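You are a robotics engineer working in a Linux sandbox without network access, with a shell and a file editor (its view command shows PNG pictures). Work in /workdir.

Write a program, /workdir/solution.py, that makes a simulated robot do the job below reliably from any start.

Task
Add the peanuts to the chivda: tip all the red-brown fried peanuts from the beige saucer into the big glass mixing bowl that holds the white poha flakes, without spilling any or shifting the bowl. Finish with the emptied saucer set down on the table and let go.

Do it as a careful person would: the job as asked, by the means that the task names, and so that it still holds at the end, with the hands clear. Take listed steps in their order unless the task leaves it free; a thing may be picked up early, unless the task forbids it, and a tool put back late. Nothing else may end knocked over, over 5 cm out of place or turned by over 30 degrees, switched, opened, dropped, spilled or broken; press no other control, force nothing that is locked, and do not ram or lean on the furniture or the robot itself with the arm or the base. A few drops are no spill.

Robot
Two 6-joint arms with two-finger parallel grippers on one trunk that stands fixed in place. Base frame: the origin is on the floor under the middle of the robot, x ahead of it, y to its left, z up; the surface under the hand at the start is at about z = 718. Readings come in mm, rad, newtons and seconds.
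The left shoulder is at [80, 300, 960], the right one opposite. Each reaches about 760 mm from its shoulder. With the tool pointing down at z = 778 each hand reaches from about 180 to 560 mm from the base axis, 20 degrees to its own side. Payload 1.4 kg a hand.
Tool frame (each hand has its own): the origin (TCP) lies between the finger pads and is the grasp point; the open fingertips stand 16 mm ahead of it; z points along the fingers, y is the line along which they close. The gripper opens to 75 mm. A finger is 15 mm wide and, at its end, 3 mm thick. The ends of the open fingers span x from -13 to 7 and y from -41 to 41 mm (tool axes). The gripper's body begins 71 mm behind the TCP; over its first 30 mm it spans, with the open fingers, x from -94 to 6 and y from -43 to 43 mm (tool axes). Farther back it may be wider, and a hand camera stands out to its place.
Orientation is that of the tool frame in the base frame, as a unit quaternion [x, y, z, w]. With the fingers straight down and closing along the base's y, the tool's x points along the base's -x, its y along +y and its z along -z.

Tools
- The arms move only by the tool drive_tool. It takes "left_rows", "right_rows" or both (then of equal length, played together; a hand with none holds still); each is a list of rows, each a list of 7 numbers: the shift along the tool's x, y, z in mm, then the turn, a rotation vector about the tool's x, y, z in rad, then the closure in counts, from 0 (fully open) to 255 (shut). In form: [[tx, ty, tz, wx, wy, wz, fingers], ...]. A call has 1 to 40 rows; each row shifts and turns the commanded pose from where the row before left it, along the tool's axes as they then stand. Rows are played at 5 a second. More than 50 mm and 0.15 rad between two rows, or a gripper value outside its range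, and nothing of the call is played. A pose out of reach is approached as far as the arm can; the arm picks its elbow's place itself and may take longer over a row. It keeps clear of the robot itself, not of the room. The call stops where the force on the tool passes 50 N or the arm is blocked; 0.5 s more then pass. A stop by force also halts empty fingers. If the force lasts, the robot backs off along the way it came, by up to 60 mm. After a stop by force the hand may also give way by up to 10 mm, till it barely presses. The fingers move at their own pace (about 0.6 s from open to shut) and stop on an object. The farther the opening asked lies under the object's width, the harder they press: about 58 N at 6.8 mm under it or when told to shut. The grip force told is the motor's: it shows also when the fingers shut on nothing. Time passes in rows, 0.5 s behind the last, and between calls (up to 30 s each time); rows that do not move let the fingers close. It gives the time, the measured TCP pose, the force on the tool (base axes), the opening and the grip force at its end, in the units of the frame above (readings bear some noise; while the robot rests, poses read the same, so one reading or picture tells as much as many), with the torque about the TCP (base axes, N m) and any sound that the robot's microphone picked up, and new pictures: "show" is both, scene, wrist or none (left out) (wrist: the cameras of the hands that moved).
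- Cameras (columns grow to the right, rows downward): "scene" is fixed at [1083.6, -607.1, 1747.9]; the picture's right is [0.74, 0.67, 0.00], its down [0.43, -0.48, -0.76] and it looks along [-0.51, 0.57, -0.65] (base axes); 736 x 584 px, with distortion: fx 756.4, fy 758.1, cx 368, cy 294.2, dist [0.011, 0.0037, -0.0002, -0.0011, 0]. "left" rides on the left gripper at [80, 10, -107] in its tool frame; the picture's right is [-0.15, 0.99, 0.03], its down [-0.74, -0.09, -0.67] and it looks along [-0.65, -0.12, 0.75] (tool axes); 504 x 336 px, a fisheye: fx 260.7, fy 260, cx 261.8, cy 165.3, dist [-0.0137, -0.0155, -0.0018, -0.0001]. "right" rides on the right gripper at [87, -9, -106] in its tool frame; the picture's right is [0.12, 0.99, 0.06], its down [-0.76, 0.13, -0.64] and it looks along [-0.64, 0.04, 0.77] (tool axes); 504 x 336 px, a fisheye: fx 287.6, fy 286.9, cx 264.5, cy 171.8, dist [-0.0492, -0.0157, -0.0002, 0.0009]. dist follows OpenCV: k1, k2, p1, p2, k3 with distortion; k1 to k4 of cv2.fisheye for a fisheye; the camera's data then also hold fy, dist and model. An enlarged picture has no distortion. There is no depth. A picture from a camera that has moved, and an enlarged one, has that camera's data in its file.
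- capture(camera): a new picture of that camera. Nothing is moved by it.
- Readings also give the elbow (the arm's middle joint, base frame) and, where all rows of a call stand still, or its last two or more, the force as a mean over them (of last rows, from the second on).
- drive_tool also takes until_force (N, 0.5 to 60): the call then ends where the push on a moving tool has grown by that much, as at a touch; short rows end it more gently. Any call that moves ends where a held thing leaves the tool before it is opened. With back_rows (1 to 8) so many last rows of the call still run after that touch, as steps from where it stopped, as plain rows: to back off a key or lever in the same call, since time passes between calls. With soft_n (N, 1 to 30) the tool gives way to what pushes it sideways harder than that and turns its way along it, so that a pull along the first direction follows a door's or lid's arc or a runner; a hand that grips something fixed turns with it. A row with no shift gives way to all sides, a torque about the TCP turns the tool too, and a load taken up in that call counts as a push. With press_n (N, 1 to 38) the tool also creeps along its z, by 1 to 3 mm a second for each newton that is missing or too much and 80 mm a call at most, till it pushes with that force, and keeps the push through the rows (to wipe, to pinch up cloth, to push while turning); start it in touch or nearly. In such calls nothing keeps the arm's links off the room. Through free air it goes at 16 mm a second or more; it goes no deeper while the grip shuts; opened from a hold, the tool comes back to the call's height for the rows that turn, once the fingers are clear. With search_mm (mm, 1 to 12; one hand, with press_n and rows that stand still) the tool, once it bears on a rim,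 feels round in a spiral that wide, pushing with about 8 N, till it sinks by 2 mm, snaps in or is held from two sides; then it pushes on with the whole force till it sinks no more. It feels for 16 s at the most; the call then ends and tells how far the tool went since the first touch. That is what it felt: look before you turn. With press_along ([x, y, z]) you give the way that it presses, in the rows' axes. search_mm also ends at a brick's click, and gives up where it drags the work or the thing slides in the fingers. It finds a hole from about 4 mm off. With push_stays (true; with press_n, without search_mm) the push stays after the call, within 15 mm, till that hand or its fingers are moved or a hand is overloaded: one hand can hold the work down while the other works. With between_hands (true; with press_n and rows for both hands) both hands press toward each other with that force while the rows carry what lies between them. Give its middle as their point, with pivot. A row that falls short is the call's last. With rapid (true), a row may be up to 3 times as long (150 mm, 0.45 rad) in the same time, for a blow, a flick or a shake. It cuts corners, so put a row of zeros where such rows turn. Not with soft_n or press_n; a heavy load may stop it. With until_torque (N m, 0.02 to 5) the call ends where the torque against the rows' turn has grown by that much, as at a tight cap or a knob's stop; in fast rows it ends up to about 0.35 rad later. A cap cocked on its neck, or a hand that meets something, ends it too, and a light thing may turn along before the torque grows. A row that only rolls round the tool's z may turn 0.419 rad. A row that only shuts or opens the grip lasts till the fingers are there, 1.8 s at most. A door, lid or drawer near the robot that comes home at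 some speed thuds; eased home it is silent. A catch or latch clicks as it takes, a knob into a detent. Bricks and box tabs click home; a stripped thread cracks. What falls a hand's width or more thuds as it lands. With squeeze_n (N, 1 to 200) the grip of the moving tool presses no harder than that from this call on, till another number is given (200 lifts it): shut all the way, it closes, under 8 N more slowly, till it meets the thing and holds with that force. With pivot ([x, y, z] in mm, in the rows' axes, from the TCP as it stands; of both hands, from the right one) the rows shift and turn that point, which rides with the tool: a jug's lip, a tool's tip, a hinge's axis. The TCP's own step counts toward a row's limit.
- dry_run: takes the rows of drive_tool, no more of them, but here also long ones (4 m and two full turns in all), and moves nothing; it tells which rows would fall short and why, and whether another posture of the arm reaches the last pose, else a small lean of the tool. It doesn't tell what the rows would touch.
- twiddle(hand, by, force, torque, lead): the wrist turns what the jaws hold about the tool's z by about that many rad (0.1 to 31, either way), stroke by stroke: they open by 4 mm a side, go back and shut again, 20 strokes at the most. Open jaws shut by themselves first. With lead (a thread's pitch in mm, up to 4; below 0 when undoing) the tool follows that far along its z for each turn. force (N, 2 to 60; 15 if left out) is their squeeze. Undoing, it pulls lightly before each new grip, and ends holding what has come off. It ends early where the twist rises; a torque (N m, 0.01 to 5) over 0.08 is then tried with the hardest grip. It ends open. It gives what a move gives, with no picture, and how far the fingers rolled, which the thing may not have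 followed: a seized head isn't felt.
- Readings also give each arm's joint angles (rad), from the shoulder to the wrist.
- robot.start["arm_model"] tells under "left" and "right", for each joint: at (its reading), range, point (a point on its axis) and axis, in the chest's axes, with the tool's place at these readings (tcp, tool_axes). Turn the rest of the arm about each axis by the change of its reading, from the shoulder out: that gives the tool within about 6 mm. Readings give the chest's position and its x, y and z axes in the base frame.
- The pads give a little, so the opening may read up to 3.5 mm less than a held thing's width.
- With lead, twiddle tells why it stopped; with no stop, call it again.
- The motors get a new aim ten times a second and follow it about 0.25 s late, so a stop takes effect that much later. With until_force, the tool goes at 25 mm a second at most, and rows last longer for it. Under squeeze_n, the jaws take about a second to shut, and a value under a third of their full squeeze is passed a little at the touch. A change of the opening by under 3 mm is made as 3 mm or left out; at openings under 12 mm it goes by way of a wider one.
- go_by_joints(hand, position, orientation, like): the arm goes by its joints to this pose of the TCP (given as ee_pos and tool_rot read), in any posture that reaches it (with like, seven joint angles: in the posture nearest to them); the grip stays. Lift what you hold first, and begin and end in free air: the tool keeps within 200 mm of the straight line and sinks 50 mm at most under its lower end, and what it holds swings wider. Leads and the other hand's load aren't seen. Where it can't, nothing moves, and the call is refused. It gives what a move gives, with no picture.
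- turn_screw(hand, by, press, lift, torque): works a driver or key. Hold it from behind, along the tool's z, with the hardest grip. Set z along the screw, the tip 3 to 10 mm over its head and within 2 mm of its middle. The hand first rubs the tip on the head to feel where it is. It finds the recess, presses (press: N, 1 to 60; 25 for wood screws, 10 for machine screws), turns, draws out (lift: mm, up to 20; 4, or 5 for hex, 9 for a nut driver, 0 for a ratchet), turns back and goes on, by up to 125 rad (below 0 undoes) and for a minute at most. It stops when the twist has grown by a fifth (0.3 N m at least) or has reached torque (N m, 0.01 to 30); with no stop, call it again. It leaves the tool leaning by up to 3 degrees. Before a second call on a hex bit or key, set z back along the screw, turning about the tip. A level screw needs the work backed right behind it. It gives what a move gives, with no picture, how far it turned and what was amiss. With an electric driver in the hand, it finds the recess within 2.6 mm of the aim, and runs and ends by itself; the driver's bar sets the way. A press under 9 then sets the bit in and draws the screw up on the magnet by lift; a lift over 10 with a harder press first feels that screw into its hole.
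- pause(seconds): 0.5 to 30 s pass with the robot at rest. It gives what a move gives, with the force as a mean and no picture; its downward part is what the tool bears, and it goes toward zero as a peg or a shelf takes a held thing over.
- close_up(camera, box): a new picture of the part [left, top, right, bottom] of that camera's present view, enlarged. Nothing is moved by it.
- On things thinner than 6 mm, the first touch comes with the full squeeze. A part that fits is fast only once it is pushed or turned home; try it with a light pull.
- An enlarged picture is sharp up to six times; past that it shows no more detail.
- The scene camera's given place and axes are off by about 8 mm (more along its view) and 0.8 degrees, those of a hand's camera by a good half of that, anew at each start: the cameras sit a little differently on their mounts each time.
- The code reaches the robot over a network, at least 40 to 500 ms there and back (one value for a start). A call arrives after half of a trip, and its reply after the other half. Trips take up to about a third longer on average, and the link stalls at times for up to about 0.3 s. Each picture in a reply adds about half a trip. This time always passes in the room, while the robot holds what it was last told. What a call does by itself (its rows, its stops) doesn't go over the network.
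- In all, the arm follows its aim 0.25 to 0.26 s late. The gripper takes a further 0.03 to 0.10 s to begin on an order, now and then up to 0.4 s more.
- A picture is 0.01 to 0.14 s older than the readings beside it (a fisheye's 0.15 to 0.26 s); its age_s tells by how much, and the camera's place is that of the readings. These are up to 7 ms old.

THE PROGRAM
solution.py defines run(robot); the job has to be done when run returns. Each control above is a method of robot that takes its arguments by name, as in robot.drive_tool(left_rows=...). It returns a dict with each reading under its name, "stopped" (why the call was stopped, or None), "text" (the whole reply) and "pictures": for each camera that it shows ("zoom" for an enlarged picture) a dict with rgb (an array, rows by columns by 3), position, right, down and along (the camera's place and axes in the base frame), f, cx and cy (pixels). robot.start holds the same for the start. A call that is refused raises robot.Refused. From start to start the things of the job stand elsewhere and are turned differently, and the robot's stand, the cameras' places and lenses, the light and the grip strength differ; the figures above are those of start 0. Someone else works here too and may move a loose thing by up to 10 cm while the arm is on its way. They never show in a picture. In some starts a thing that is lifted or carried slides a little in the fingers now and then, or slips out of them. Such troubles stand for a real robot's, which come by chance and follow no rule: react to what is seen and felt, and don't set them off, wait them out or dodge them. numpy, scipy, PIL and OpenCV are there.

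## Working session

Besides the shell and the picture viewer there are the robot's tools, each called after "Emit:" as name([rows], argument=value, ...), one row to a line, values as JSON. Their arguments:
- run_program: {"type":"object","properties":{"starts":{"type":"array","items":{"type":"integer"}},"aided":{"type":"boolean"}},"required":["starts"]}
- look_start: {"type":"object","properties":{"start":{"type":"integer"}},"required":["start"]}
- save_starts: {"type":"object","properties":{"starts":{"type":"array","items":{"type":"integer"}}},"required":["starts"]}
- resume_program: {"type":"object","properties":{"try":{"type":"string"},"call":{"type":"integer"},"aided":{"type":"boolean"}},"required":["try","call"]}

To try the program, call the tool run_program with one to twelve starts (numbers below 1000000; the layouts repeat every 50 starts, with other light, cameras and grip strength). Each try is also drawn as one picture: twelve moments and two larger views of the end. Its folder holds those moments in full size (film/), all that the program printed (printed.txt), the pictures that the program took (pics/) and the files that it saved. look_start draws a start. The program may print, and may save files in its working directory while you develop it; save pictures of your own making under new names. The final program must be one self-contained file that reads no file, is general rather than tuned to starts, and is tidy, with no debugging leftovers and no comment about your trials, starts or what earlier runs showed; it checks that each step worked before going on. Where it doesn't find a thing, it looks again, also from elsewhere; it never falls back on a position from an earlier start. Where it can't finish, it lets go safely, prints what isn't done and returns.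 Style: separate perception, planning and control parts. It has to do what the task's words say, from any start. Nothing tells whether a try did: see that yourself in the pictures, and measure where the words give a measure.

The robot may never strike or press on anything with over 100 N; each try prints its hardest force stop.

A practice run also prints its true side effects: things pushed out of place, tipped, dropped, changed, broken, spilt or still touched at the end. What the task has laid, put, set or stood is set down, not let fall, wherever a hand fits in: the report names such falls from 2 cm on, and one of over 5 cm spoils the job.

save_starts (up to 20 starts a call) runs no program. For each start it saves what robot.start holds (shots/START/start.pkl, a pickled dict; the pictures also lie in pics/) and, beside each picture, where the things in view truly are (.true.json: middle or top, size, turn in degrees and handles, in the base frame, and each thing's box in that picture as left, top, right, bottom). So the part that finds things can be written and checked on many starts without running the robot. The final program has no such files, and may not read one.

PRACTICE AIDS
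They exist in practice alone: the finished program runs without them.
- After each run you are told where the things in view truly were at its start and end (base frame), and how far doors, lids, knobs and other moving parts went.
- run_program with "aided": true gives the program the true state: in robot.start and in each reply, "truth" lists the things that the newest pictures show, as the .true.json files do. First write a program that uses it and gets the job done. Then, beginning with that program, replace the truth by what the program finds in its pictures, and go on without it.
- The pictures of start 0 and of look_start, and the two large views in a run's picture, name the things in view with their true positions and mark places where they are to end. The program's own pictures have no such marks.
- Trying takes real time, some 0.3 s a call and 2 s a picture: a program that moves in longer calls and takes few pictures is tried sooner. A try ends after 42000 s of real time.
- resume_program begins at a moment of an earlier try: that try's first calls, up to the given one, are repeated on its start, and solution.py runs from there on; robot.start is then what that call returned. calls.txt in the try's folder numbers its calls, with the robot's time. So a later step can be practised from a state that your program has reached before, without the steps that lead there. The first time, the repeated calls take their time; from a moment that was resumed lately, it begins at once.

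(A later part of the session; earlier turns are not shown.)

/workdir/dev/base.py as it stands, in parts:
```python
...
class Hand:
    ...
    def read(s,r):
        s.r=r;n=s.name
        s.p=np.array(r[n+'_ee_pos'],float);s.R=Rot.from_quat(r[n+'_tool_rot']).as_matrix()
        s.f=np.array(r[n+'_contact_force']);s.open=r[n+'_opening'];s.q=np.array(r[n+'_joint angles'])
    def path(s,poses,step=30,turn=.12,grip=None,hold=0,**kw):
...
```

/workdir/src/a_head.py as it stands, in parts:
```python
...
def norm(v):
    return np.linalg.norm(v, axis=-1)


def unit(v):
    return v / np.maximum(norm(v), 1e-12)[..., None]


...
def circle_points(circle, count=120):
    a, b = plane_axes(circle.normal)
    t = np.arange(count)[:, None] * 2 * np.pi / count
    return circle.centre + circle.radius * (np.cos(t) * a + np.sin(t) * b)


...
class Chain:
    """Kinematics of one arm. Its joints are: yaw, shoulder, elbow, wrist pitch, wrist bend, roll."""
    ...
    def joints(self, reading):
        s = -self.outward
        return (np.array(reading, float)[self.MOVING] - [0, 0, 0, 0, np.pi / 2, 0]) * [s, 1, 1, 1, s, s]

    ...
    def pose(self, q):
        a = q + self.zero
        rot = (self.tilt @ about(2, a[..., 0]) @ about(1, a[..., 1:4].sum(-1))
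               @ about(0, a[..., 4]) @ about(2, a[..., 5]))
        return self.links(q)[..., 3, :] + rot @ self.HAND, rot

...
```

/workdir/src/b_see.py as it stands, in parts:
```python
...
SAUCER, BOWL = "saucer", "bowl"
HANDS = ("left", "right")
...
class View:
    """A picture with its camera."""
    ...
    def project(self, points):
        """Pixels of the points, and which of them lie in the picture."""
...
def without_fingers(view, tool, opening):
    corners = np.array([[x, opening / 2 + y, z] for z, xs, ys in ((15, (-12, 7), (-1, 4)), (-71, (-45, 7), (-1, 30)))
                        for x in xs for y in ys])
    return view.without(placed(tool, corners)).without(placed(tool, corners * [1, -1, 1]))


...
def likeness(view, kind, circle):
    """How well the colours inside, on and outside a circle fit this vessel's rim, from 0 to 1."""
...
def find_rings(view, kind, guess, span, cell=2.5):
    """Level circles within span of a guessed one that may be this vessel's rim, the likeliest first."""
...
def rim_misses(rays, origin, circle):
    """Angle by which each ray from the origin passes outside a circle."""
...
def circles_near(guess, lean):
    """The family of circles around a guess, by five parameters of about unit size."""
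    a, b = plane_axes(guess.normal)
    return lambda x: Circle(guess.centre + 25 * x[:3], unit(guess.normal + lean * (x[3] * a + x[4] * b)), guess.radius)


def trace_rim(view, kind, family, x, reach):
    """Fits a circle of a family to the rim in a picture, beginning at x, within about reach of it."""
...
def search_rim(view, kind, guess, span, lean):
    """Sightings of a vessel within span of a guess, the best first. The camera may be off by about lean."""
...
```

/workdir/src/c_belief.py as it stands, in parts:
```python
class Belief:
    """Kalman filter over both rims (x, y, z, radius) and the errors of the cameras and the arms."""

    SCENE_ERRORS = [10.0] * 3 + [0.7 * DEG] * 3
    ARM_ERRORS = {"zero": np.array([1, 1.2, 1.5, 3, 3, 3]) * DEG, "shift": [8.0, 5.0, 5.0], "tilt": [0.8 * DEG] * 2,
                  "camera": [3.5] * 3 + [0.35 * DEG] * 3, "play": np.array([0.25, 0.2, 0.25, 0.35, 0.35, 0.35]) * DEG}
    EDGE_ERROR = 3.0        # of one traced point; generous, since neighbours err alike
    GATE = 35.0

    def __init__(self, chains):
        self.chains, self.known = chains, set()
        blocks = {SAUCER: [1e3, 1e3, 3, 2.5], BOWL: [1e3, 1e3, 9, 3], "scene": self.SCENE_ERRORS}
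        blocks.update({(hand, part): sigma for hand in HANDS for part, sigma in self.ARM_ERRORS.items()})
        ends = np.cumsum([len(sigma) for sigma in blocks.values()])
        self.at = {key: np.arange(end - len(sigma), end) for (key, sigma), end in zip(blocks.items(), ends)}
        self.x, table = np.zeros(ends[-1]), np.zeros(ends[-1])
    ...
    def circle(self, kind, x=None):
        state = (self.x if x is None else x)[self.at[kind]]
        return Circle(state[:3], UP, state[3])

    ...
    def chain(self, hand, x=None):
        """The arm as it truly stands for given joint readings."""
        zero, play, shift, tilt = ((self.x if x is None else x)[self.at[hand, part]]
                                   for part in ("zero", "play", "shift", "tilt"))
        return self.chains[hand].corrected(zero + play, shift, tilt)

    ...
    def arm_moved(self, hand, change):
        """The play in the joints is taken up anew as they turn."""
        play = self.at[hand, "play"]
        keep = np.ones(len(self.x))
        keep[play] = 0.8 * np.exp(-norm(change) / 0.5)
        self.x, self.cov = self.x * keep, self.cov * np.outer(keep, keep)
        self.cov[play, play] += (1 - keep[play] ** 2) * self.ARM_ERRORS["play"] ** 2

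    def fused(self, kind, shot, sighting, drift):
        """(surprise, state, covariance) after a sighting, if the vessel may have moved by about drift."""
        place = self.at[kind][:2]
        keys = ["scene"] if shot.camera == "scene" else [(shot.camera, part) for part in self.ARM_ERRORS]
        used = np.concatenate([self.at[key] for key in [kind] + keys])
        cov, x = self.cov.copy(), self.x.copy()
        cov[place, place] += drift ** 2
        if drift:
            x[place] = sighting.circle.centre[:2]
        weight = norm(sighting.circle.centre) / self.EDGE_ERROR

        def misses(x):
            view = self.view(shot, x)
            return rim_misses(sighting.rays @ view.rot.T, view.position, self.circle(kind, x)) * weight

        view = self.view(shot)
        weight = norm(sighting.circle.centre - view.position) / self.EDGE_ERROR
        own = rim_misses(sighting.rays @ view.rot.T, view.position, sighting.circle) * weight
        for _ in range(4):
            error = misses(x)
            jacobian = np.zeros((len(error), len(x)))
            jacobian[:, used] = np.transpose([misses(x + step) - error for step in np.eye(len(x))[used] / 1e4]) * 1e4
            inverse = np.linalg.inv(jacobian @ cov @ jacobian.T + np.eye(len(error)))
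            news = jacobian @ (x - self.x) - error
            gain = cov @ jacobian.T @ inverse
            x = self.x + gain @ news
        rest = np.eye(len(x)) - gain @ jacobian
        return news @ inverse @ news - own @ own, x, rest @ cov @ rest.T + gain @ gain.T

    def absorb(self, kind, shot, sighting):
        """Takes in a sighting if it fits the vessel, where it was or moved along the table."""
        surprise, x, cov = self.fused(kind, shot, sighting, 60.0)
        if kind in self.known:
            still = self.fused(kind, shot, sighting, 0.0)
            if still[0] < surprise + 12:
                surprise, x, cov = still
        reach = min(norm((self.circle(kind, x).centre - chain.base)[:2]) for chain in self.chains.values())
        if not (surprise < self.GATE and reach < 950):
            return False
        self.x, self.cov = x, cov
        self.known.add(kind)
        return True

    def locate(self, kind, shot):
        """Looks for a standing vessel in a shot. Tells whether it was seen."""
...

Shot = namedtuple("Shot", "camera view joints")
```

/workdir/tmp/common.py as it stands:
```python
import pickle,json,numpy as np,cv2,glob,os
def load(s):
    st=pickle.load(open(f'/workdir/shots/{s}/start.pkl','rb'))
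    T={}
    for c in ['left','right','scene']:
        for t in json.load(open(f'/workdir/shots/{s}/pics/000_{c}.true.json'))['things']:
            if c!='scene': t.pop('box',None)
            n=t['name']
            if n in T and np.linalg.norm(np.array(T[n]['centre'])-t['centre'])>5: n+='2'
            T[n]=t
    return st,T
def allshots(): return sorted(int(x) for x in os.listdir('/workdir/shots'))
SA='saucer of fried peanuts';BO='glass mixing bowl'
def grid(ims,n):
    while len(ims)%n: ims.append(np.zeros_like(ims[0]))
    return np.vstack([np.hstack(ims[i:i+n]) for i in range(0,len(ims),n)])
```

View /workdir/tmp/m0.png

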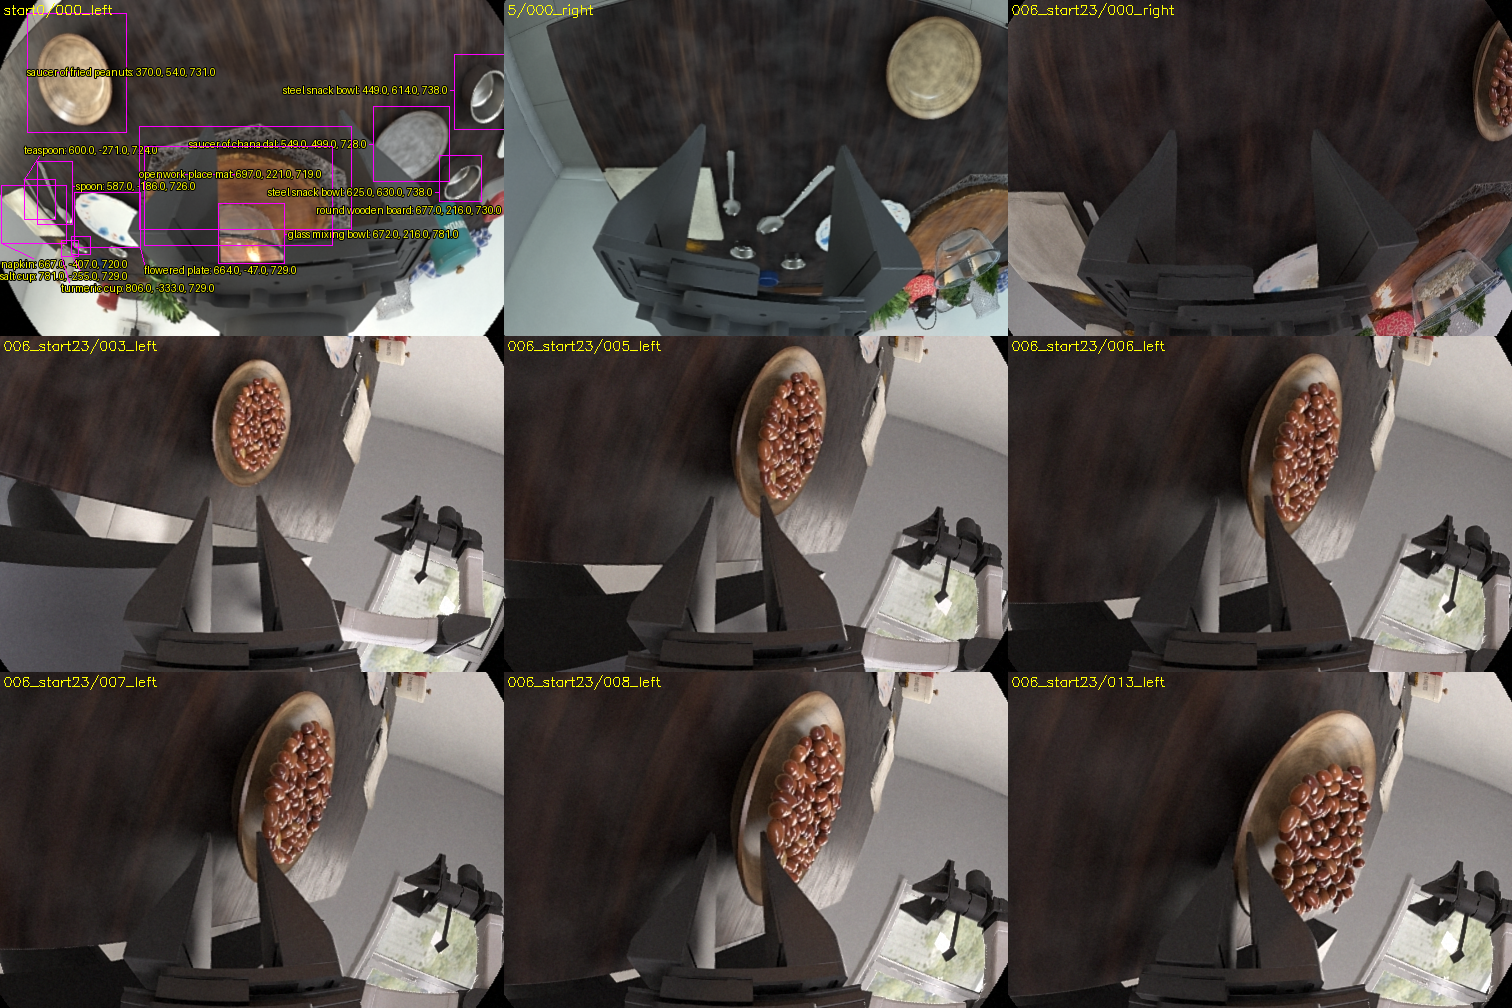

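```bash
cd /workdir && python3 - <<'E'
import re
s=open('src/c_belief.py').read()
s=s.replace('''        weight = norm(sighting.circle.centre) / self.EDGE_ERROR

        def misses(x):
            view = self.view(shot, x)
            return rim_misses(sighting.rays @ view.rot.T, view.position, self.circle(kind, x)) * weight

        view = self.view(shot)
        weight = norm(sighting.circle.centre - view.position) / self.EDGE_ERROR
        own = rim_misses(sighting.rays @ view.rot.T, view.position, sighting.circle) * weight
''','''        weight = norm(sighting.circle.centre - shot.view.position) / self.EDGE_ERROR

        def misses(x, circle=None):
            view = self.view(shot, x)
            return rim_misses(sighting.rays @ view.rot.T, view.position, circle or self.circle(kind, x)) * weight

        own = misses(self.x, sighting.circle)
''')
s=s.replace('''Shot = namedtuple("Shot", "camera view joints")


''','')
s='''Shot = namedtuple("Shot", "camera view joints")


'''+s
open('src/c_belief.py','w').write(s)
E
cat > build.sh <<'E'
#!/bin/bash
cd /workdir && cat src/a_head.py src/b_see.py src/c_belief.py src/d_plan.py $(ls src/e_control.py src/f_job.py 2>/dev/null) > tmp/sol.py
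E
chmod +x build.sh; ./build.sh
cat > tmp/b1.py <<'E'
import sys,time;sys.path.insert(0,'/workdir/tmp')
from common import *
from sol import *
from multiprocessing import Pool
def one(s):
    st,T=load(s)
    ch={h:Chain(h,st) for h in HANDS}
    b=Belief(ch)
    t=time.process_time()
    shot=Shot('scene',View(st['pictures']['scene']),None)
    r=[b.locate(k,shot) for k in (SAUCER,BOWL)]
    out=f'{s:3d} {r} t {time.process_time()-t:.1f} '
    for k,n in((SAUCER,SA),(BOWL,BO)):
        c=b.circle(k)
        if n in T and k in b.known:
            tc=np.array([*T[n]['centre'][:2],T[n]['foot_top_z'][1]])
            d=c.centre-tc
            ray=unit(tc-shot.view.position)
            out+=f' {k} across {norm(d-ray*(d@ray)):.0f} along {d@ray:.0f} r {c.radius:.1f}/{T[n]["size"][0]/2:.1f}'
    return out
if __name__=='__main__':
    with Pool(4) as p:
        for o in p.map(one,allshots()): print(o)
E
nproc; OMP_NUM_THREADS=1 OPENBLAS_NUM_THREADS=1 python3 tmp/b1.py
```

```text
2
  0 [True, True] t 1.8  saucer across 2 along -16 r 66.6/67.5 bowl across 1 along -15 r 80.6/84.0
  1 [True, True] t 1.3  saucer across 6 along -19 r 73.7/75.0 bowl across 8 along -21 r 88.9/93.0
  2 [True, True] t 1.2  saucer across 8 along -7 r 70.1/68.5 bowl across 7 along 0 r 84.9/85.5
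  3 [True, True] t 1.4  saucer across 9 along -19 r 67.4/68.0 bowl across 8 along -10 r 81.0/84.5
  4 [True, True] t 1.5  saucer across 4 along -16 r 73.7/74.5 bowl across 4 along -12 r 88.7/92.5
  5 [True, True] t 1.3  saucer across 8 along -13 r 65.7/65.5 bowl across 8 along -13 r 79.1/82.0
  6 [True, True] t 1.3  saucer across 4 along -6 r 76.1/75.5 bowl across 5 along -3 r 92.6/94.5
  7 [True, True] t 1.1  saucer across 8 along -10 r 68.0/68.0 bowl across 6 along -10 r 82.4/85.0
  8 [True, True] t 1.9  saucer across 18 along -10 r 68.3/68.0 bowl across 11 along -8 r 82.0/85.0
  9 [True, True] t 1.2  saucer across 15 along -13 r 72.4/73.0 bowl across 16 along -21 r 86.9/91.0
 10 [True, True] t 1.5  saucer across 21 along -4 r 76.5/76.5 bowl across 17 along -2 r 92.3/95.0
 11 [True, True] t 1.4  saucer across 10 along -25 r 75.0/76.0 bowl across 7 along -22 r 90.3/94.5
 12 [True, True] t 1.2  saucer across 17 along -3 r 68.6/68.0 bowl across 14 along -4 r 82.1/85.0
 13 [True, True] t 1.3  saucer across 10 along -7 r 67.1/66.5 bowl across 12 along -1 r 82.0/83.0
 14 [True, True] t 1.3  saucer across 18 along -21 r 73.4/73.5 bowl across 13 along -19 r 88.0/91.5
 15 [True, True] t 1.3  saucer across 7 along 7 r 69.4/69.0 bowl across 8 along 7 r 84.1/86.0
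 16 [True, True] t 1.0  saucer across 12 along -8 r 67.3/67.0 bowl across 11 along -7 r 81.5/83.5
 17 [True, True] t 1.2  saucer across 7 along -2 r 74.2/74.5 bowl across 4 along 2 r 90.7/93.0
 18 [True, True] t 1.3  saucer across 16 along -20 r 73.5/74.5 bowl across 18 along -16 r 90.5/92.5
 19 [True, True] t 1.5  saucer across 16 along 7 r 68.3/68.0 bowl across 15 along 11 r 82.3/84.5
 20 [True, True] t 1.1  saucer across 3 along -5 r 69.8/69.0 bowl across 5 along -4 r 84.8/86.5
 21 [True, True] t 1.1  saucer across 6 along -1 r 64.4/65.5 bowl across 4 along 2 r 77.9/81.5
 22 [True, True] t 1.4  saucer across 14 along 13 r 67.0/67.0 bowl across 7 along 17 r 81.8/83.5
 23 [True, True] t 1.3  saucer across 9 along -3 r 74.6/74.0 bowl across 8 along -0 r 90.1/92.0
 24 [True, True] t 1.3  saucer across 11 along -12 r 73.7/75.5 bowl across 13 along -10 r 89.8/94.0
 25 [True, True] t 1.2  saucer across 6 along -14 r 69.0/69.0 bowl across 5 along -12 r 84.2/86.0
 26 [True, True] t 1.4  saucer across 9 along -5 r 72.8/73.5 bowl across 9 along -0 r 88.4/92.0
 27 [True, True] t 1.7  saucer across 17 along -2 r 73.2/73.0 bowl across 15 along 0 r 88.4/91.0
 28 [True, True] t 1.4  saucer across 14 along -7 r 76.6/75.5 bowl across 14 along -4 r 92.7/94.0
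 29 [True, True] t 1.4  saucer across 25 along 21 r 68.4/67.0 bowl across 25 along 19 r 82.2/83.5
 30 [True, True] t 1.2  saucer across 12 along -18 r 66.8/67.0 bowl across 9 along -19 r 81.4/83.5
 31 [True, True] t 1.4  saucer across 10 along -19 r 67.4/68.0 bowl across 8 along -8 r 80.8/84.5
 32 [True, True] t 1.4  saucer across 14 along -1 r 76.0/76.5 bowl across 7 along 1 r 91.7/95.0
 33 [True, True] t 1.5  saucer across 3 along 11 r 74.3/74.0 bowl across 3 along 13 r 90.7/92.5
 34 [True, True] t 1.8  saucer across 10 along -2 r 75.7/76.0 bowl across 10 along -3 r 92.1/94.5
 35 [True, True] t 1.1  saucer across 17 along -16 r 65.4/65.5 bowl across 13 along -16 r 79.1/81.5
 36 [True, False] t 1.3  saucer across 499 along 322 r 60.4/73.5
 37 [True, True] t 1.4  saucer across 20 along -11 r 67.9/67.0 bowl across 16 along -14 r 81.6/84.0
 38 [True, True] t 1.1  saucer across 18 along -2 r 69.1/68.5 bowl across 17 along 2 r 84.8/85.5
 39 [True, True] t 1.1  saucer across 7 along -28 r 74.3/75.5 bowl across 3 along -25 r 89.4/94.0
 40 [True, True] t 1.1  saucer across 9 along 1 r 67.9/67.0 bowl across 6 along -1 r 82.2/83.5
 41 [True, True] t 1.6  saucer across 6 along -7 r 66.8/67.0 bowl across 10 along -3 r 80.5/83.5
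 42 [True, True] t 1.3  saucer across 5 along -17 r 73.7/76.0 bowl across 3 along -8 r 90.1/94.5
 43 [True, True] t 1.3  saucer across 3 along -6 r 72.2/72.5 bowl across 8 along -9 r 86.4/90.5
 44 [True, True] t 1.2  saucer across 7 along -20 r 73.4/74.5 bowl across 8 along -13 r 89.7/93.0
 45 [True, True] t 1.4  saucer across 14 along -28 r 74.7/76.5 bowl across 14 along -22 r 90.3/95.5
 46 [True, True] t 1.0  saucer across 3 along 6 r 68.1/67.0 bowl across 3 along 5 r 83.2/83.5
 47 [True, True] t 1.8  saucer across 26 along -32 r 74.0/75.5 bowl across 18 along -13 r 89.9/94.0
 48 [True, True] t 1.1  saucer across 16 along -9 r 68.0/68.5 bowl across 9 along -7 r 82.4/85.0
 49 [True, True] t 1.3  saucer across 6 along -4 r 77.4/76.5 bowl across 2 along -2 r 93.7/95.0
 50 [True, True] t 1.1  saucer across 7 along -18 r 66.9/67.5 bowl across 3 along -16 r 81.1/84.0
 51 [True, True] t 1.1  saucer across 14 along -17 r 73.8/75.0 bowl across 12 along -15 r 89.0/93.0
 52 [True, True] t 1.3  saucer across 8 along 16 r 68.3/68.5 bowl across 7 along 23 r 83.5/85.5
 53 [True, True] t 1.2  saucer across 8 along -4 r 67.2/68.0 bowl across 2 along -4 r 80.4/84.5
 54 [True, True] t 1.5  saucer across 15 along -19 r 73.7/74.5 bowl across 13 along -15 r 89.2/92.5
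 55 [True, True] t 1.4  saucer across 1 along -10 r 65.0/65.5 bowl across 3 along -8 r 78.6/82.0
 82 [True, True] t 1.6  saucer across 14 along -18 r 76.5/76.5 bowl across 15 along -14 r 91.9/95.0
 84 [True, True] t 1.5  saucer across 12 along -9 r 75.8/76.0 bowl across 9 along -6 r 92.4/94.5
100 [True, True] t 1.1  saucer across 8 along -21 r 66.8/67.5 bowl across 9 along -18 r 80.9/84.0
134 [True, True] t 1.4  saucer across 10 along -33 r 76.8/76.0 bowl across 10 along -29 r 93.5/94.5
```

```bash
cd /workdir && cat > tmp/b2.py <<'E'
import sys,time;sys.path.insert(0,'/workdir/tmp')
from common import *
from sol import *
s=int(sys.argv[1])
st,T=load(s)
ch={h:Chain(h,st) for h in HANDS}
b=Belief(ch)
v=View(st['pictures']['scene'])
im=np.ascontiguousarray(np.array(st['pictures']['scene']['rgb'])[...,::-1])
for k in (SAUCER,BOWL):
    for ring in find_rings(v,k,b.circle(k),1200):
        g=trace_rim(v,k,circles_near(ring,0.015),np.zeros(5),9)
        print(k,g.circle.centre.round(),round(ring.radius,1),round(g.share,2),round(g.clarity,2),round(likeness(v,k,g.circle),2), round(b.fused(k,Shot('scene',v,None),g,60.)[0],1) if g.share else '')
        for p in v.project(circle_points(g.circle,40))[0]: cv2.circle(im,tuple(p.round().astype(int).tolist()),1,(0,255,0) if k==SAUCER else (0,0,255),-1)
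cv2.imwrite('tmp/m0.png',im)
E
python3 tmp/b2.py 36
```

```text
saucer [404. -75. 865.] 71.0 0.76 0.76 1.0 1.2
saucer [656. 421. 768.] 56.1 0.82 0.82 0.89 24.2
saucer [414. -36. 781.] 56.1 0.62 0.62 1.0 7.8
saucer [884. 742. 823.] 58.2 0.7 0.7 0.54 21.7
saucer [663. 133. 791.] 58.2 0.38 0.38 0.59 3.5
bowl [788.  70. 910.] 90.6 1.0 1.0 1.0 3.3
bowl [814. 127. 848.] 103.5 0.66 0.66 0.86 28.6
bowl [785.  91. 893.] 103.5 0.71 0.71 1.0 49.0
bowl [760.  59. 929.] 67.5 0.4 0.4 1.0 10.7
bowl [748.  56. 923.] 103.5 0.38 0.38 1.0 7.3
```

View /workdir/tmp/m0.png

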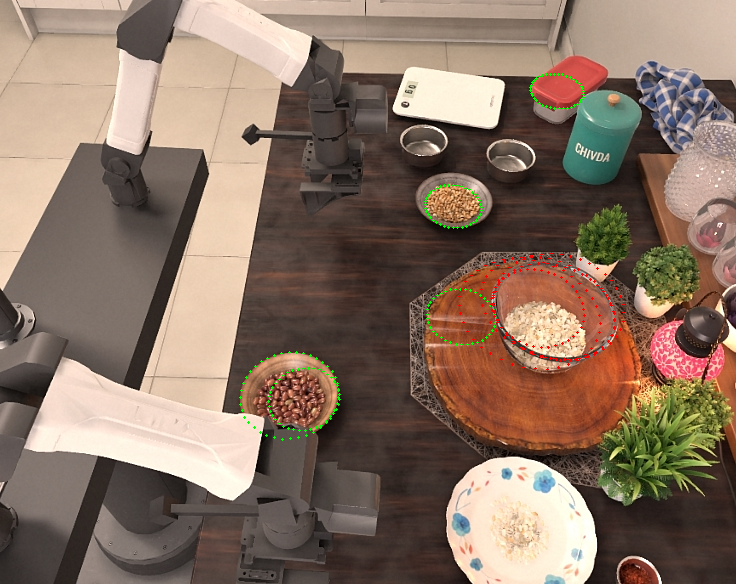

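```bash
cd /workdir && python3 - <<'E'
s=open('src/c_belief.py').read()
i=s.index('    def absorb(')
s=s[:i]+'''    def absorb(self, kind, shot, sightings):
        """Takes in the sighting that best fits the vessel, where it was or moved along the table, if any does."""
        options = []
        for sighting in sightings:
            for drift in (0.0, 60.0) if kind in self.known else (60.0,):
                surprise, x, cov = self.fused(kind, shot, sighting, drift)
                reach = min(norm((self.circle(kind, x).centre - chain.base)[:2]) for chain in self.chains.values())
                if surprise < self.GATE and reach < 950:
                    options.append((surprise + 12 * bool(drift) - 30 * sighting.share * sighting.clarity ** 2, x, cov))
        if options:
            _, self.x, self.cov = min(options, key=lambda option: option[0])
            self.known.add(kind)
        return bool(options)

    def locate(self, kind, shot):
        """Looks for a standing vessel in a shot. Tells whether it was seen."""
        view, guess = self.view(shot), self.circle(kind)
        lean = 0.015
        if shot.camera != "scene":
            wrist = self.at[shot.camera, "zero"][3:]
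            lean = 0.03 + np.sqrt(self.cov[wrist, wrist].mean())
        if kind not in self.known:
            return self.absorb(kind, shot, search_rim(view, kind, guess, 1200, lean))
        sightings = [trace_rim(view, kind, circles_near(guess, lean), np.zeros(5), 9)]
        if sightings[0].clarity < 0.9 or sightings[0].share < 0.45:
            sightings += search_rim(view, kind, guess, 160, lean)
        return self.absorb(kind, shot, [s for s in sightings if s.share > 0.3 and s.clarity > 0.65])


'''
s=s.replace('GATE = 35.0','GATE = 25.0')
open('src/c_belief.py','w').write(s)
E
./build.sh; sed -i 's/for k in (SAUCER,BOWL)\]/for k in (BOWL,SAUCER)]/' tmp/b1.py;  OMP_NUM_THREADS=1 OPENBLAS_NUM_THREADS=1 python3 tmp/b1.py | awk '$8>22 || /False/'
cat > tmp/b3.py <<'E'
import sys,time;sys.path.insert(0,'/workdir/tmp')
from common import *
import sol
from sol import *
np.set_printoptions(suppress=True,precision=1,linewidth=200)
of=Belief.fused
LOGS=[]
def f(self,kind,shot,s,drift):
    r=of(self,kind,shot,s,drift);LOGS.append((round(s.share,2),round(s.clarity,2),int(drift),round(r[0],1)));return r
Belief.fused=f
for run in sys.argv[1:]:
    L=pickle.load(open(f'runs/{run}/log.pkl','rb'))
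    st=L[0]['r'] if 'r' in L[0] else L[0]
    ch={h:Chain(h,st) for h in HANDS};b=Belief(ch)
    T={t['name']:t for t in st['truth']}
    tc={k:np.array([*T[n]['centre'][:2],T[n]['foot_top_z'][1]]) for k,n in((SAUCER,SA),(BOWL,BO))}
    shot=Shot('scene',View(st['pictures']['scene']),None)
    print(run,[b.locate(k,shot) for k in (BOWL,SAUCER)],T[SA]['size'][0]/2,T[BO]['size'][0]/2*(1-BEAD))
    last=None
    for i,e in enumerate(L[1:]):
        r=e['r'];h=e['hand']
        if h not in r.get('pictures',{}): continue
        q=ch[h].joints(r[h+'_joint angles'])
        if last is not None: b.arm_moved(h,q-last)
        last=q
        n=sum(1 for x in L[1:i+1] if h in x['r'].get('pictures',{}))
        k=SAUCER if n<12 else BOWL
        v=without_fingers(View(r['pictures'][h]),ch[h].pose(q),r[h+'_opening'])
        LOGS.clear();t=time.process_time()
        ok=b.locate(k,Shot(h,v,q))
        print(n,k,ok,f'{time.process_time()-t:.1f}s',b.circle(k).centre-tc[k],round(b.circle(k).radius,1),b.x[b.at[h,'zero']]/DEG,b.x[b.at[h,'camera']][:3],[tuple(map(float,x)) for x in LOGS[:2]])
E
OMP_NUM_THREADS=1 python3 tmp/b3.py 007_start39 007_start0
```

```text
 29 [True, True] t 1.4  saucer across 27 along 21 r 68.5/67.0 bowl across 26 along 19 r 82.4/83.5
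 47 [True, True] t 1.6  saucer across 23 along -30 r 74.2/75.5 bowl across 16 along -13 r 90.0/94.0
007_start39 [True, True] 75.5 90.428
0 saucer True 0.1s [ 6.7 -4.8 -1.3] 75.8 [ 0.  -0.5 -0.5 -0.1 -1.4 -0.3] [-0.1  0.6 -0.4] [(0.9, 0.9, 0.0, 2108.1), (0.9, 0.9, 60.0, 1.7)]
1 saucer True 0.2s [-17.7   4.1   0.3] 75.6 [ 0.  -0.4  0.4  3.6 -2.3 -5.2] [ 0.2  2.  -0.2] [(1.0, 1.0, 0.0, 104.7), (1.0, 1.0, 60.0, 7.2)]
2 saucer True 0.1s [-17.4   5.9  -0.9] 75.8 [ 0.  -0.4  0.5  3.5 -2.5 -5.5] [0.2 1.9 0.1] [(0.95, 0.98, 0.0, 0.2), (0.95, 0.98, 60.0, 0.2)]
3 saucer True 0.1s [-17.8   3.6  -0.8] 75.6 [ 0.  -0.4  0.5  3.3 -2.6 -5.5] [2.4 1.9 0.5] [(1.0, 1.0, 0.0, 1.2), (1.0, 1.0, 60.0, 0.1)]
4 saucer True 0.1s [-17.4   4.2  -1.5] 75.7 [ 0.  -0.3  0.5  3.2 -2.6 -5.5] [2.3 1.8 0.6] [(1.0, 1.0, 0.0, 0.2), (1.0, 1.0, 60.0, 0.2)]
5 saucer True 0.1s [-17.3   4.2  -1.1] 75.7 [ 0.  -0.4  0.5  3.4 -2.7 -5.5] [2.1 1.8 0.8] [(1.0, 1.0, 0.0, 0.2), (1.0, 1.0, 60.0, 0.0)]
6 saucer True 0.1s [-17.    3.9  -1.9] 75.8 [ 0.  -0.5  0.6  3.3 -2.6 -5.5] [2.2 1.9 1.2] [(1.0, 1.0, 0.0, 0.2), (1.0, 1.0, 60.0, 0.1)]
7 saucer True 0.1s [-17.4   4.2  -1.6] 75.7 [ 0.  -0.4  0.5  3.3 -2.7 -5.6] [2.3 2.  0.9] [(1.0, 1.0, 0.0, 0.8), (1.0, 1.0, 60.0, 0.1)]
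8 saucer True 0.1s [-17.2   4.4  -1.9] 75.8 [ 0.  -0.5  0.6  3.2 -2.7 -5.6] [2.1 1.8 0.9] [(1.0, 1.0, 0.0, 0.2), (1.0, 1.0, 60.0, 0.1)]
9 saucer True 0.1s [-17.7   4.4  -2. ] 75.7 [ 0.  -0.5  0.6  3.3 -2.7 -5.6] [2.3 1.8 0.8] [(1.0, 1.0, 0.0, 0.5), (1.0, 1.0, 60.0, 0.4)]
10 saucer True 0.2s [-17.4   4.2  -1.8] 75.7 [ 0.  -0.6  0.6  3.3 -2.7 -5.5] [2.1 1.6 0.8] [(0.86, 0.86, 0.0, 0.8), (0.86, 0.86, 60.0, 0.8)]
11 saucer True 0.1s [-17.4   4.3  -2. ] 75.8 [ 0.  -0.6  0.6  3.2 -2.7 -5.5] [2.1 1.5 0.6] [(1.0, 1.0, 0.0, 0.8), (1.0, 1.0, 60.0, 0.3)]
12 bowl True 0.1s [-14.1   7.1   0.7] 90.6 [-0.1 -0.6  0.6  3.2 -2.7 -5.4] [2.4 1.5 0.8] [(0.99, 0.99, 0.0, 1.7), (0.99, 0.99, 60.0, 1.1)]
13 bowl True 0.1s [-14.2   7.4  -0.6] 90.7 [-0.2 -0.6  0.7  3.2 -2.7 -5.5] [2.1 1.6 0.9] [(0.94, 0.94, 0.0, 1.3), (0.94, 0.94, 60.0, 0.5)]
14 bowl True 0.1s [-14.5   7.6   0.4] 90.5 [-0.1 -0.6  0.6  3.3 -2.7 -5.5] [2.3 1.4 1. ] [(0.97, 0.97, 0.0, 0.4), (0.97, 0.97, 60.0, 0.4)]
15 bowl True 0.1s [-15.    6.8   2.8] 90.6 [-0.2 -0.5  0.3  3.4 -2.5 -5.4] [2.5 1.7 0.9] [(0.95, 0.95, 0.0, 8.5), (0.95, 0.95, 60.0, 4.0)]
16 bowl True 0.1s [-14.6   6.5   3.1] 90.6 [-0.2 -0.5  0.2  3.5 -2.5 -5.4] [2.7 1.6 1. ] [(0.97, 0.97, 0.0, 0.9), (0.97, 0.97, 60.0, 0.4)]
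17 bowl True 0.1s [-12.9   6.    3.2] 90.9 [-0.3 -0.6  0.1  3.7 -2.5 -5.5] [2.5 1.9 1. ] [(0.98, 0.98, 0.0, 4.0), (0.98, 0.98, 60.0, 2.1)]
18 bowl True 0.1s [-13.3   6.3   4.1] 90.8 [-0.2 -0.6  0.   3.7 -2.5 -5.4] [2.4 1.9 1.2] [(0.93, 0.93, 0.0, 3.7), (0.93, 0.93, 60.0, 2.9)]
19 bowl True 0.4s [-13.9   6.2   4.3] 90.8 [-0.3 -0.7  0.1  3.7 -2.6 -5.5] [2.4 1.7 1.2] [(0.89, 0.89, 0.0, 2.8), (0.89, 0.89, 60.0, 0.9)]
20 bowl True 0.1s [-13.5   5.8   5.3] 90.8 [-0.2 -0.4 -0.5  4.1 -2.6 -5.3] [3.  1.8 1.3] [(0.94, 0.94, 0.0, 12.8), (0.94, 0.94, 60.0, 0.9)]
21 bowl True 0.1s [-15.    7.3   5.4] 90.4 [-0.1 -0.4 -0.3  4.  -2.7 -5.3] [2.8 1.6 1.4] [(0.94, 0.94, 0.0, 9.7), (0.94, 0.94, 60.0, 2.9)]
007_start0 [True, True] 67.5 80.80799999999999
0 saucer True 0.1s [ 2.4  1.  -3.7] 67.3 [-0.  -0.3 -0.3  0.2 -1.6  0.1] [ 0.  -0.1 -0.4] [(1.0, 1.0, 0.0, 1.1), (1.0, 1.0, 60.0, 1.1)]
1 saucer True 0.1s [ 4.1  1.5 -2.8] 67.2 [-0.1 -0.3 -0.3 -0.  -1.8 -0.3] [ 0.1  0.3 -0.5] [(1.0, 1.0, 0.0, 0.3), (1.0, 1.0, 60.0, 0.3)]
2 saucer True 0.1s [ 5.5  0.2 -6. ] 67.1 [-0.1  0.1  0.2 -1.  -1.8 -0.5] [-0.3 -0.3 -2. ] [(0.96, 0.96, 0.0, 1.9), (0.96, 0.96, 60.0, 0.5)]
3 saucer True 0.1s [ 4.4  1.2 -6.8] 67.2 [-0.1 -0.   0.4 -1.  -1.9 -1.1] [ 0.1 -1.3 -1.9] [(1.0, 1.0, 0.0, 1.2), (1.0, 1.0, 60.0, 0.0)]
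4 saucer True 0.1s [ 4.5  1.7 -6.2] 67.3 [-0.1 -0.2  0.2 -0.8 -2.  -1.4] [ 0.3 -1.6 -1.8] [(1.0, 1.0, 0.0, 0.7), (1.0, 1.0, 60.0, 0.3)]
5 saucer True 0.1s [ 4.1  1.4 -6.3] 67.2 [-0.1 -0.1  0.2 -0.9 -1.9 -1.6] [ 1.3 -1.5 -2.8] [(1.0, 1.0, 0.0, 4.0), (1.0, 1.0, 60.0, 1.1)]
6 saucer True 0.1s [ 3.9  1.3 -6.1] 67.2 [-0.1 -0.1  0.2 -0.8 -1.9 -1.5] [ 1.4 -1.7 -3. ] [(1.0, 1.0, 0.0, 0.6), (1.0, 1.0, 60.0, 0.5)]
7 saucer True 0.1s [ 3.9  1.5 -6.2] 67.2 [-0.1 -0.1  0.2 -0.9 -1.9 -1.5] [ 1.4 -1.6 -3. ] [(1.0, 1.0, 0.0, 0.2), (1.0, 1.0, 60.0, 0.1)]
8 saucer True 0.1s [ 4.   1.5 -5.6] 67.2 [-0.1 -0.2  0.2 -0.8 -1.8 -1.6] [ 1.4 -1.6 -3.1] [(1.0, 1.0, 0.0, 0.6), (1.0, 1.0, 60.0, 0.2)]
9 saucer True 0.1s [ 3.5  1.8 -6.4] 67.2 [-0.1 -0.1  0.4 -0.9 -1.8 -1.5] [ 1.4 -1.5 -3.5] [(0.89, 1.0, 0.0, 0.9), (0.89, 1.0, 60.0, 0.7)]
10 saucer True 0.1s [ 3.   1.9 -6.5] 67.3 [-0.1 -0.2  0.5 -1.  -1.8 -1.5] [ 1.5 -1.6 -3.6] [(1.0, 1.0, 0.0, 0.8), (1.0, 1.0, 60.0, 0.3)]
11 saucer True 0.1s [ 3.   1.8 -6.1] 67.2 [-0.1 -0.3  0.5 -1.  -1.7 -1.5] [ 1.4 -1.6 -3.7] [(1.0, 1.0, 0.0, 0.7), (1.0, 1.0, 60.0, 0.2)]
12 bowl True 0.1s [ 2.  -0.7 -5.1] 81.5 [-0.4 -0.2  0.4 -0.8 -1.7 -1.8] [ 1.6 -1.1 -4.8] [(0.97, 0.97, 0.0, 4.2), (0.97, 0.97, 60.0, 2.9)]
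13 bowl True 0.1s [ 1.8  1.7 -7. ] 81.8 [-0.3 -0.1  0.3 -0.7 -1.7 -1.7] [ 2.1 -1.1 -6.2] [(0.88, 0.91, 0.0, 3.1), (0.88, 0.91, 60.0, 1.7)]
14 bowl True 0.3s [ 1.6  1.4 -6.5] 81.8 [-0.3 -0.1  0.4 -0.7 -1.7 -1.6] [ 2.1 -1.2 -6.6] [(0.87, 0.87, 0.0, 0.3), (0.87, 0.87, 60.0, 0.2)]
15 bowl True 0.4s [ 1.5  1.8 -7.7] 81.7 [-0.3 -0.   0.4 -0.7 -1.8 -1.6] [ 2.  -1.2 -7. ] [(0.88, 0.88, 0.0, 6.2), (0.88, 0.88, 60.0, 3.4)]
16 bowl True 0.4s [ 1.7  1.8 -7.5] 81.8 [-0.3  0.2  0.3 -0.7 -1.8 -1.6] [ 2.2 -1.2 -7. ] [(0.88, 0.88, 0.0, 1.7), (0.88, 0.88, 60.0, 1.7)]
17 bowl True 0.1s [ 1.4  0.7 -6.5] 81.7 [-0.4  0.1  0.3 -0.7 -1.7 -1.6] [ 2.4 -1.1 -7. ] [(1.0, 1.0, 0.0, 1.1), (1.0, 1.0, 60.0, 0.9)]
18 bowl True 0.1s [ 1.4  0.7 -6.3] 81.7 [-0.4  0.1  0.3 -0.7 -1.7 -1.6] [ 2.4 -1.1 -6.9] [(0.97, 0.97, 0.0, 0.5), (0.97, 0.97, 60.0, 0.5)]
19 bowl True 0.1s [ 1.5  0.6 -6.1] 81.7 [-0.4  0.1  0.3 -0.7 -1.7 -1.7] [ 2.5 -1.1 -6.8] [(0.91, 0.94, 0.0, 0.4), (0.91, 0.94, 60.0, 0.2)]
20 bowl True 0.1s [ 1.2  0.4 -5.3] 81.7 [-0.5  0.   0.3 -0.6 -1.7 -1.7] [ 2.5 -1.  -6.8] [(0.93, 0.93, 0.0, 1.7), (0.93, 0.93, 60.0, 1.4)]
21 bowl True 0.1s [ 1.5  0.7 -5.3] 81.8 [-0.4  0.1  0.3 -0.6 -1.7 -1.7] [ 2.5 -1.2 -6.9] [(0.87, 0.95, 0.0, 1.3), (0.87, 0.95, 60.0, 1.1)]
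```

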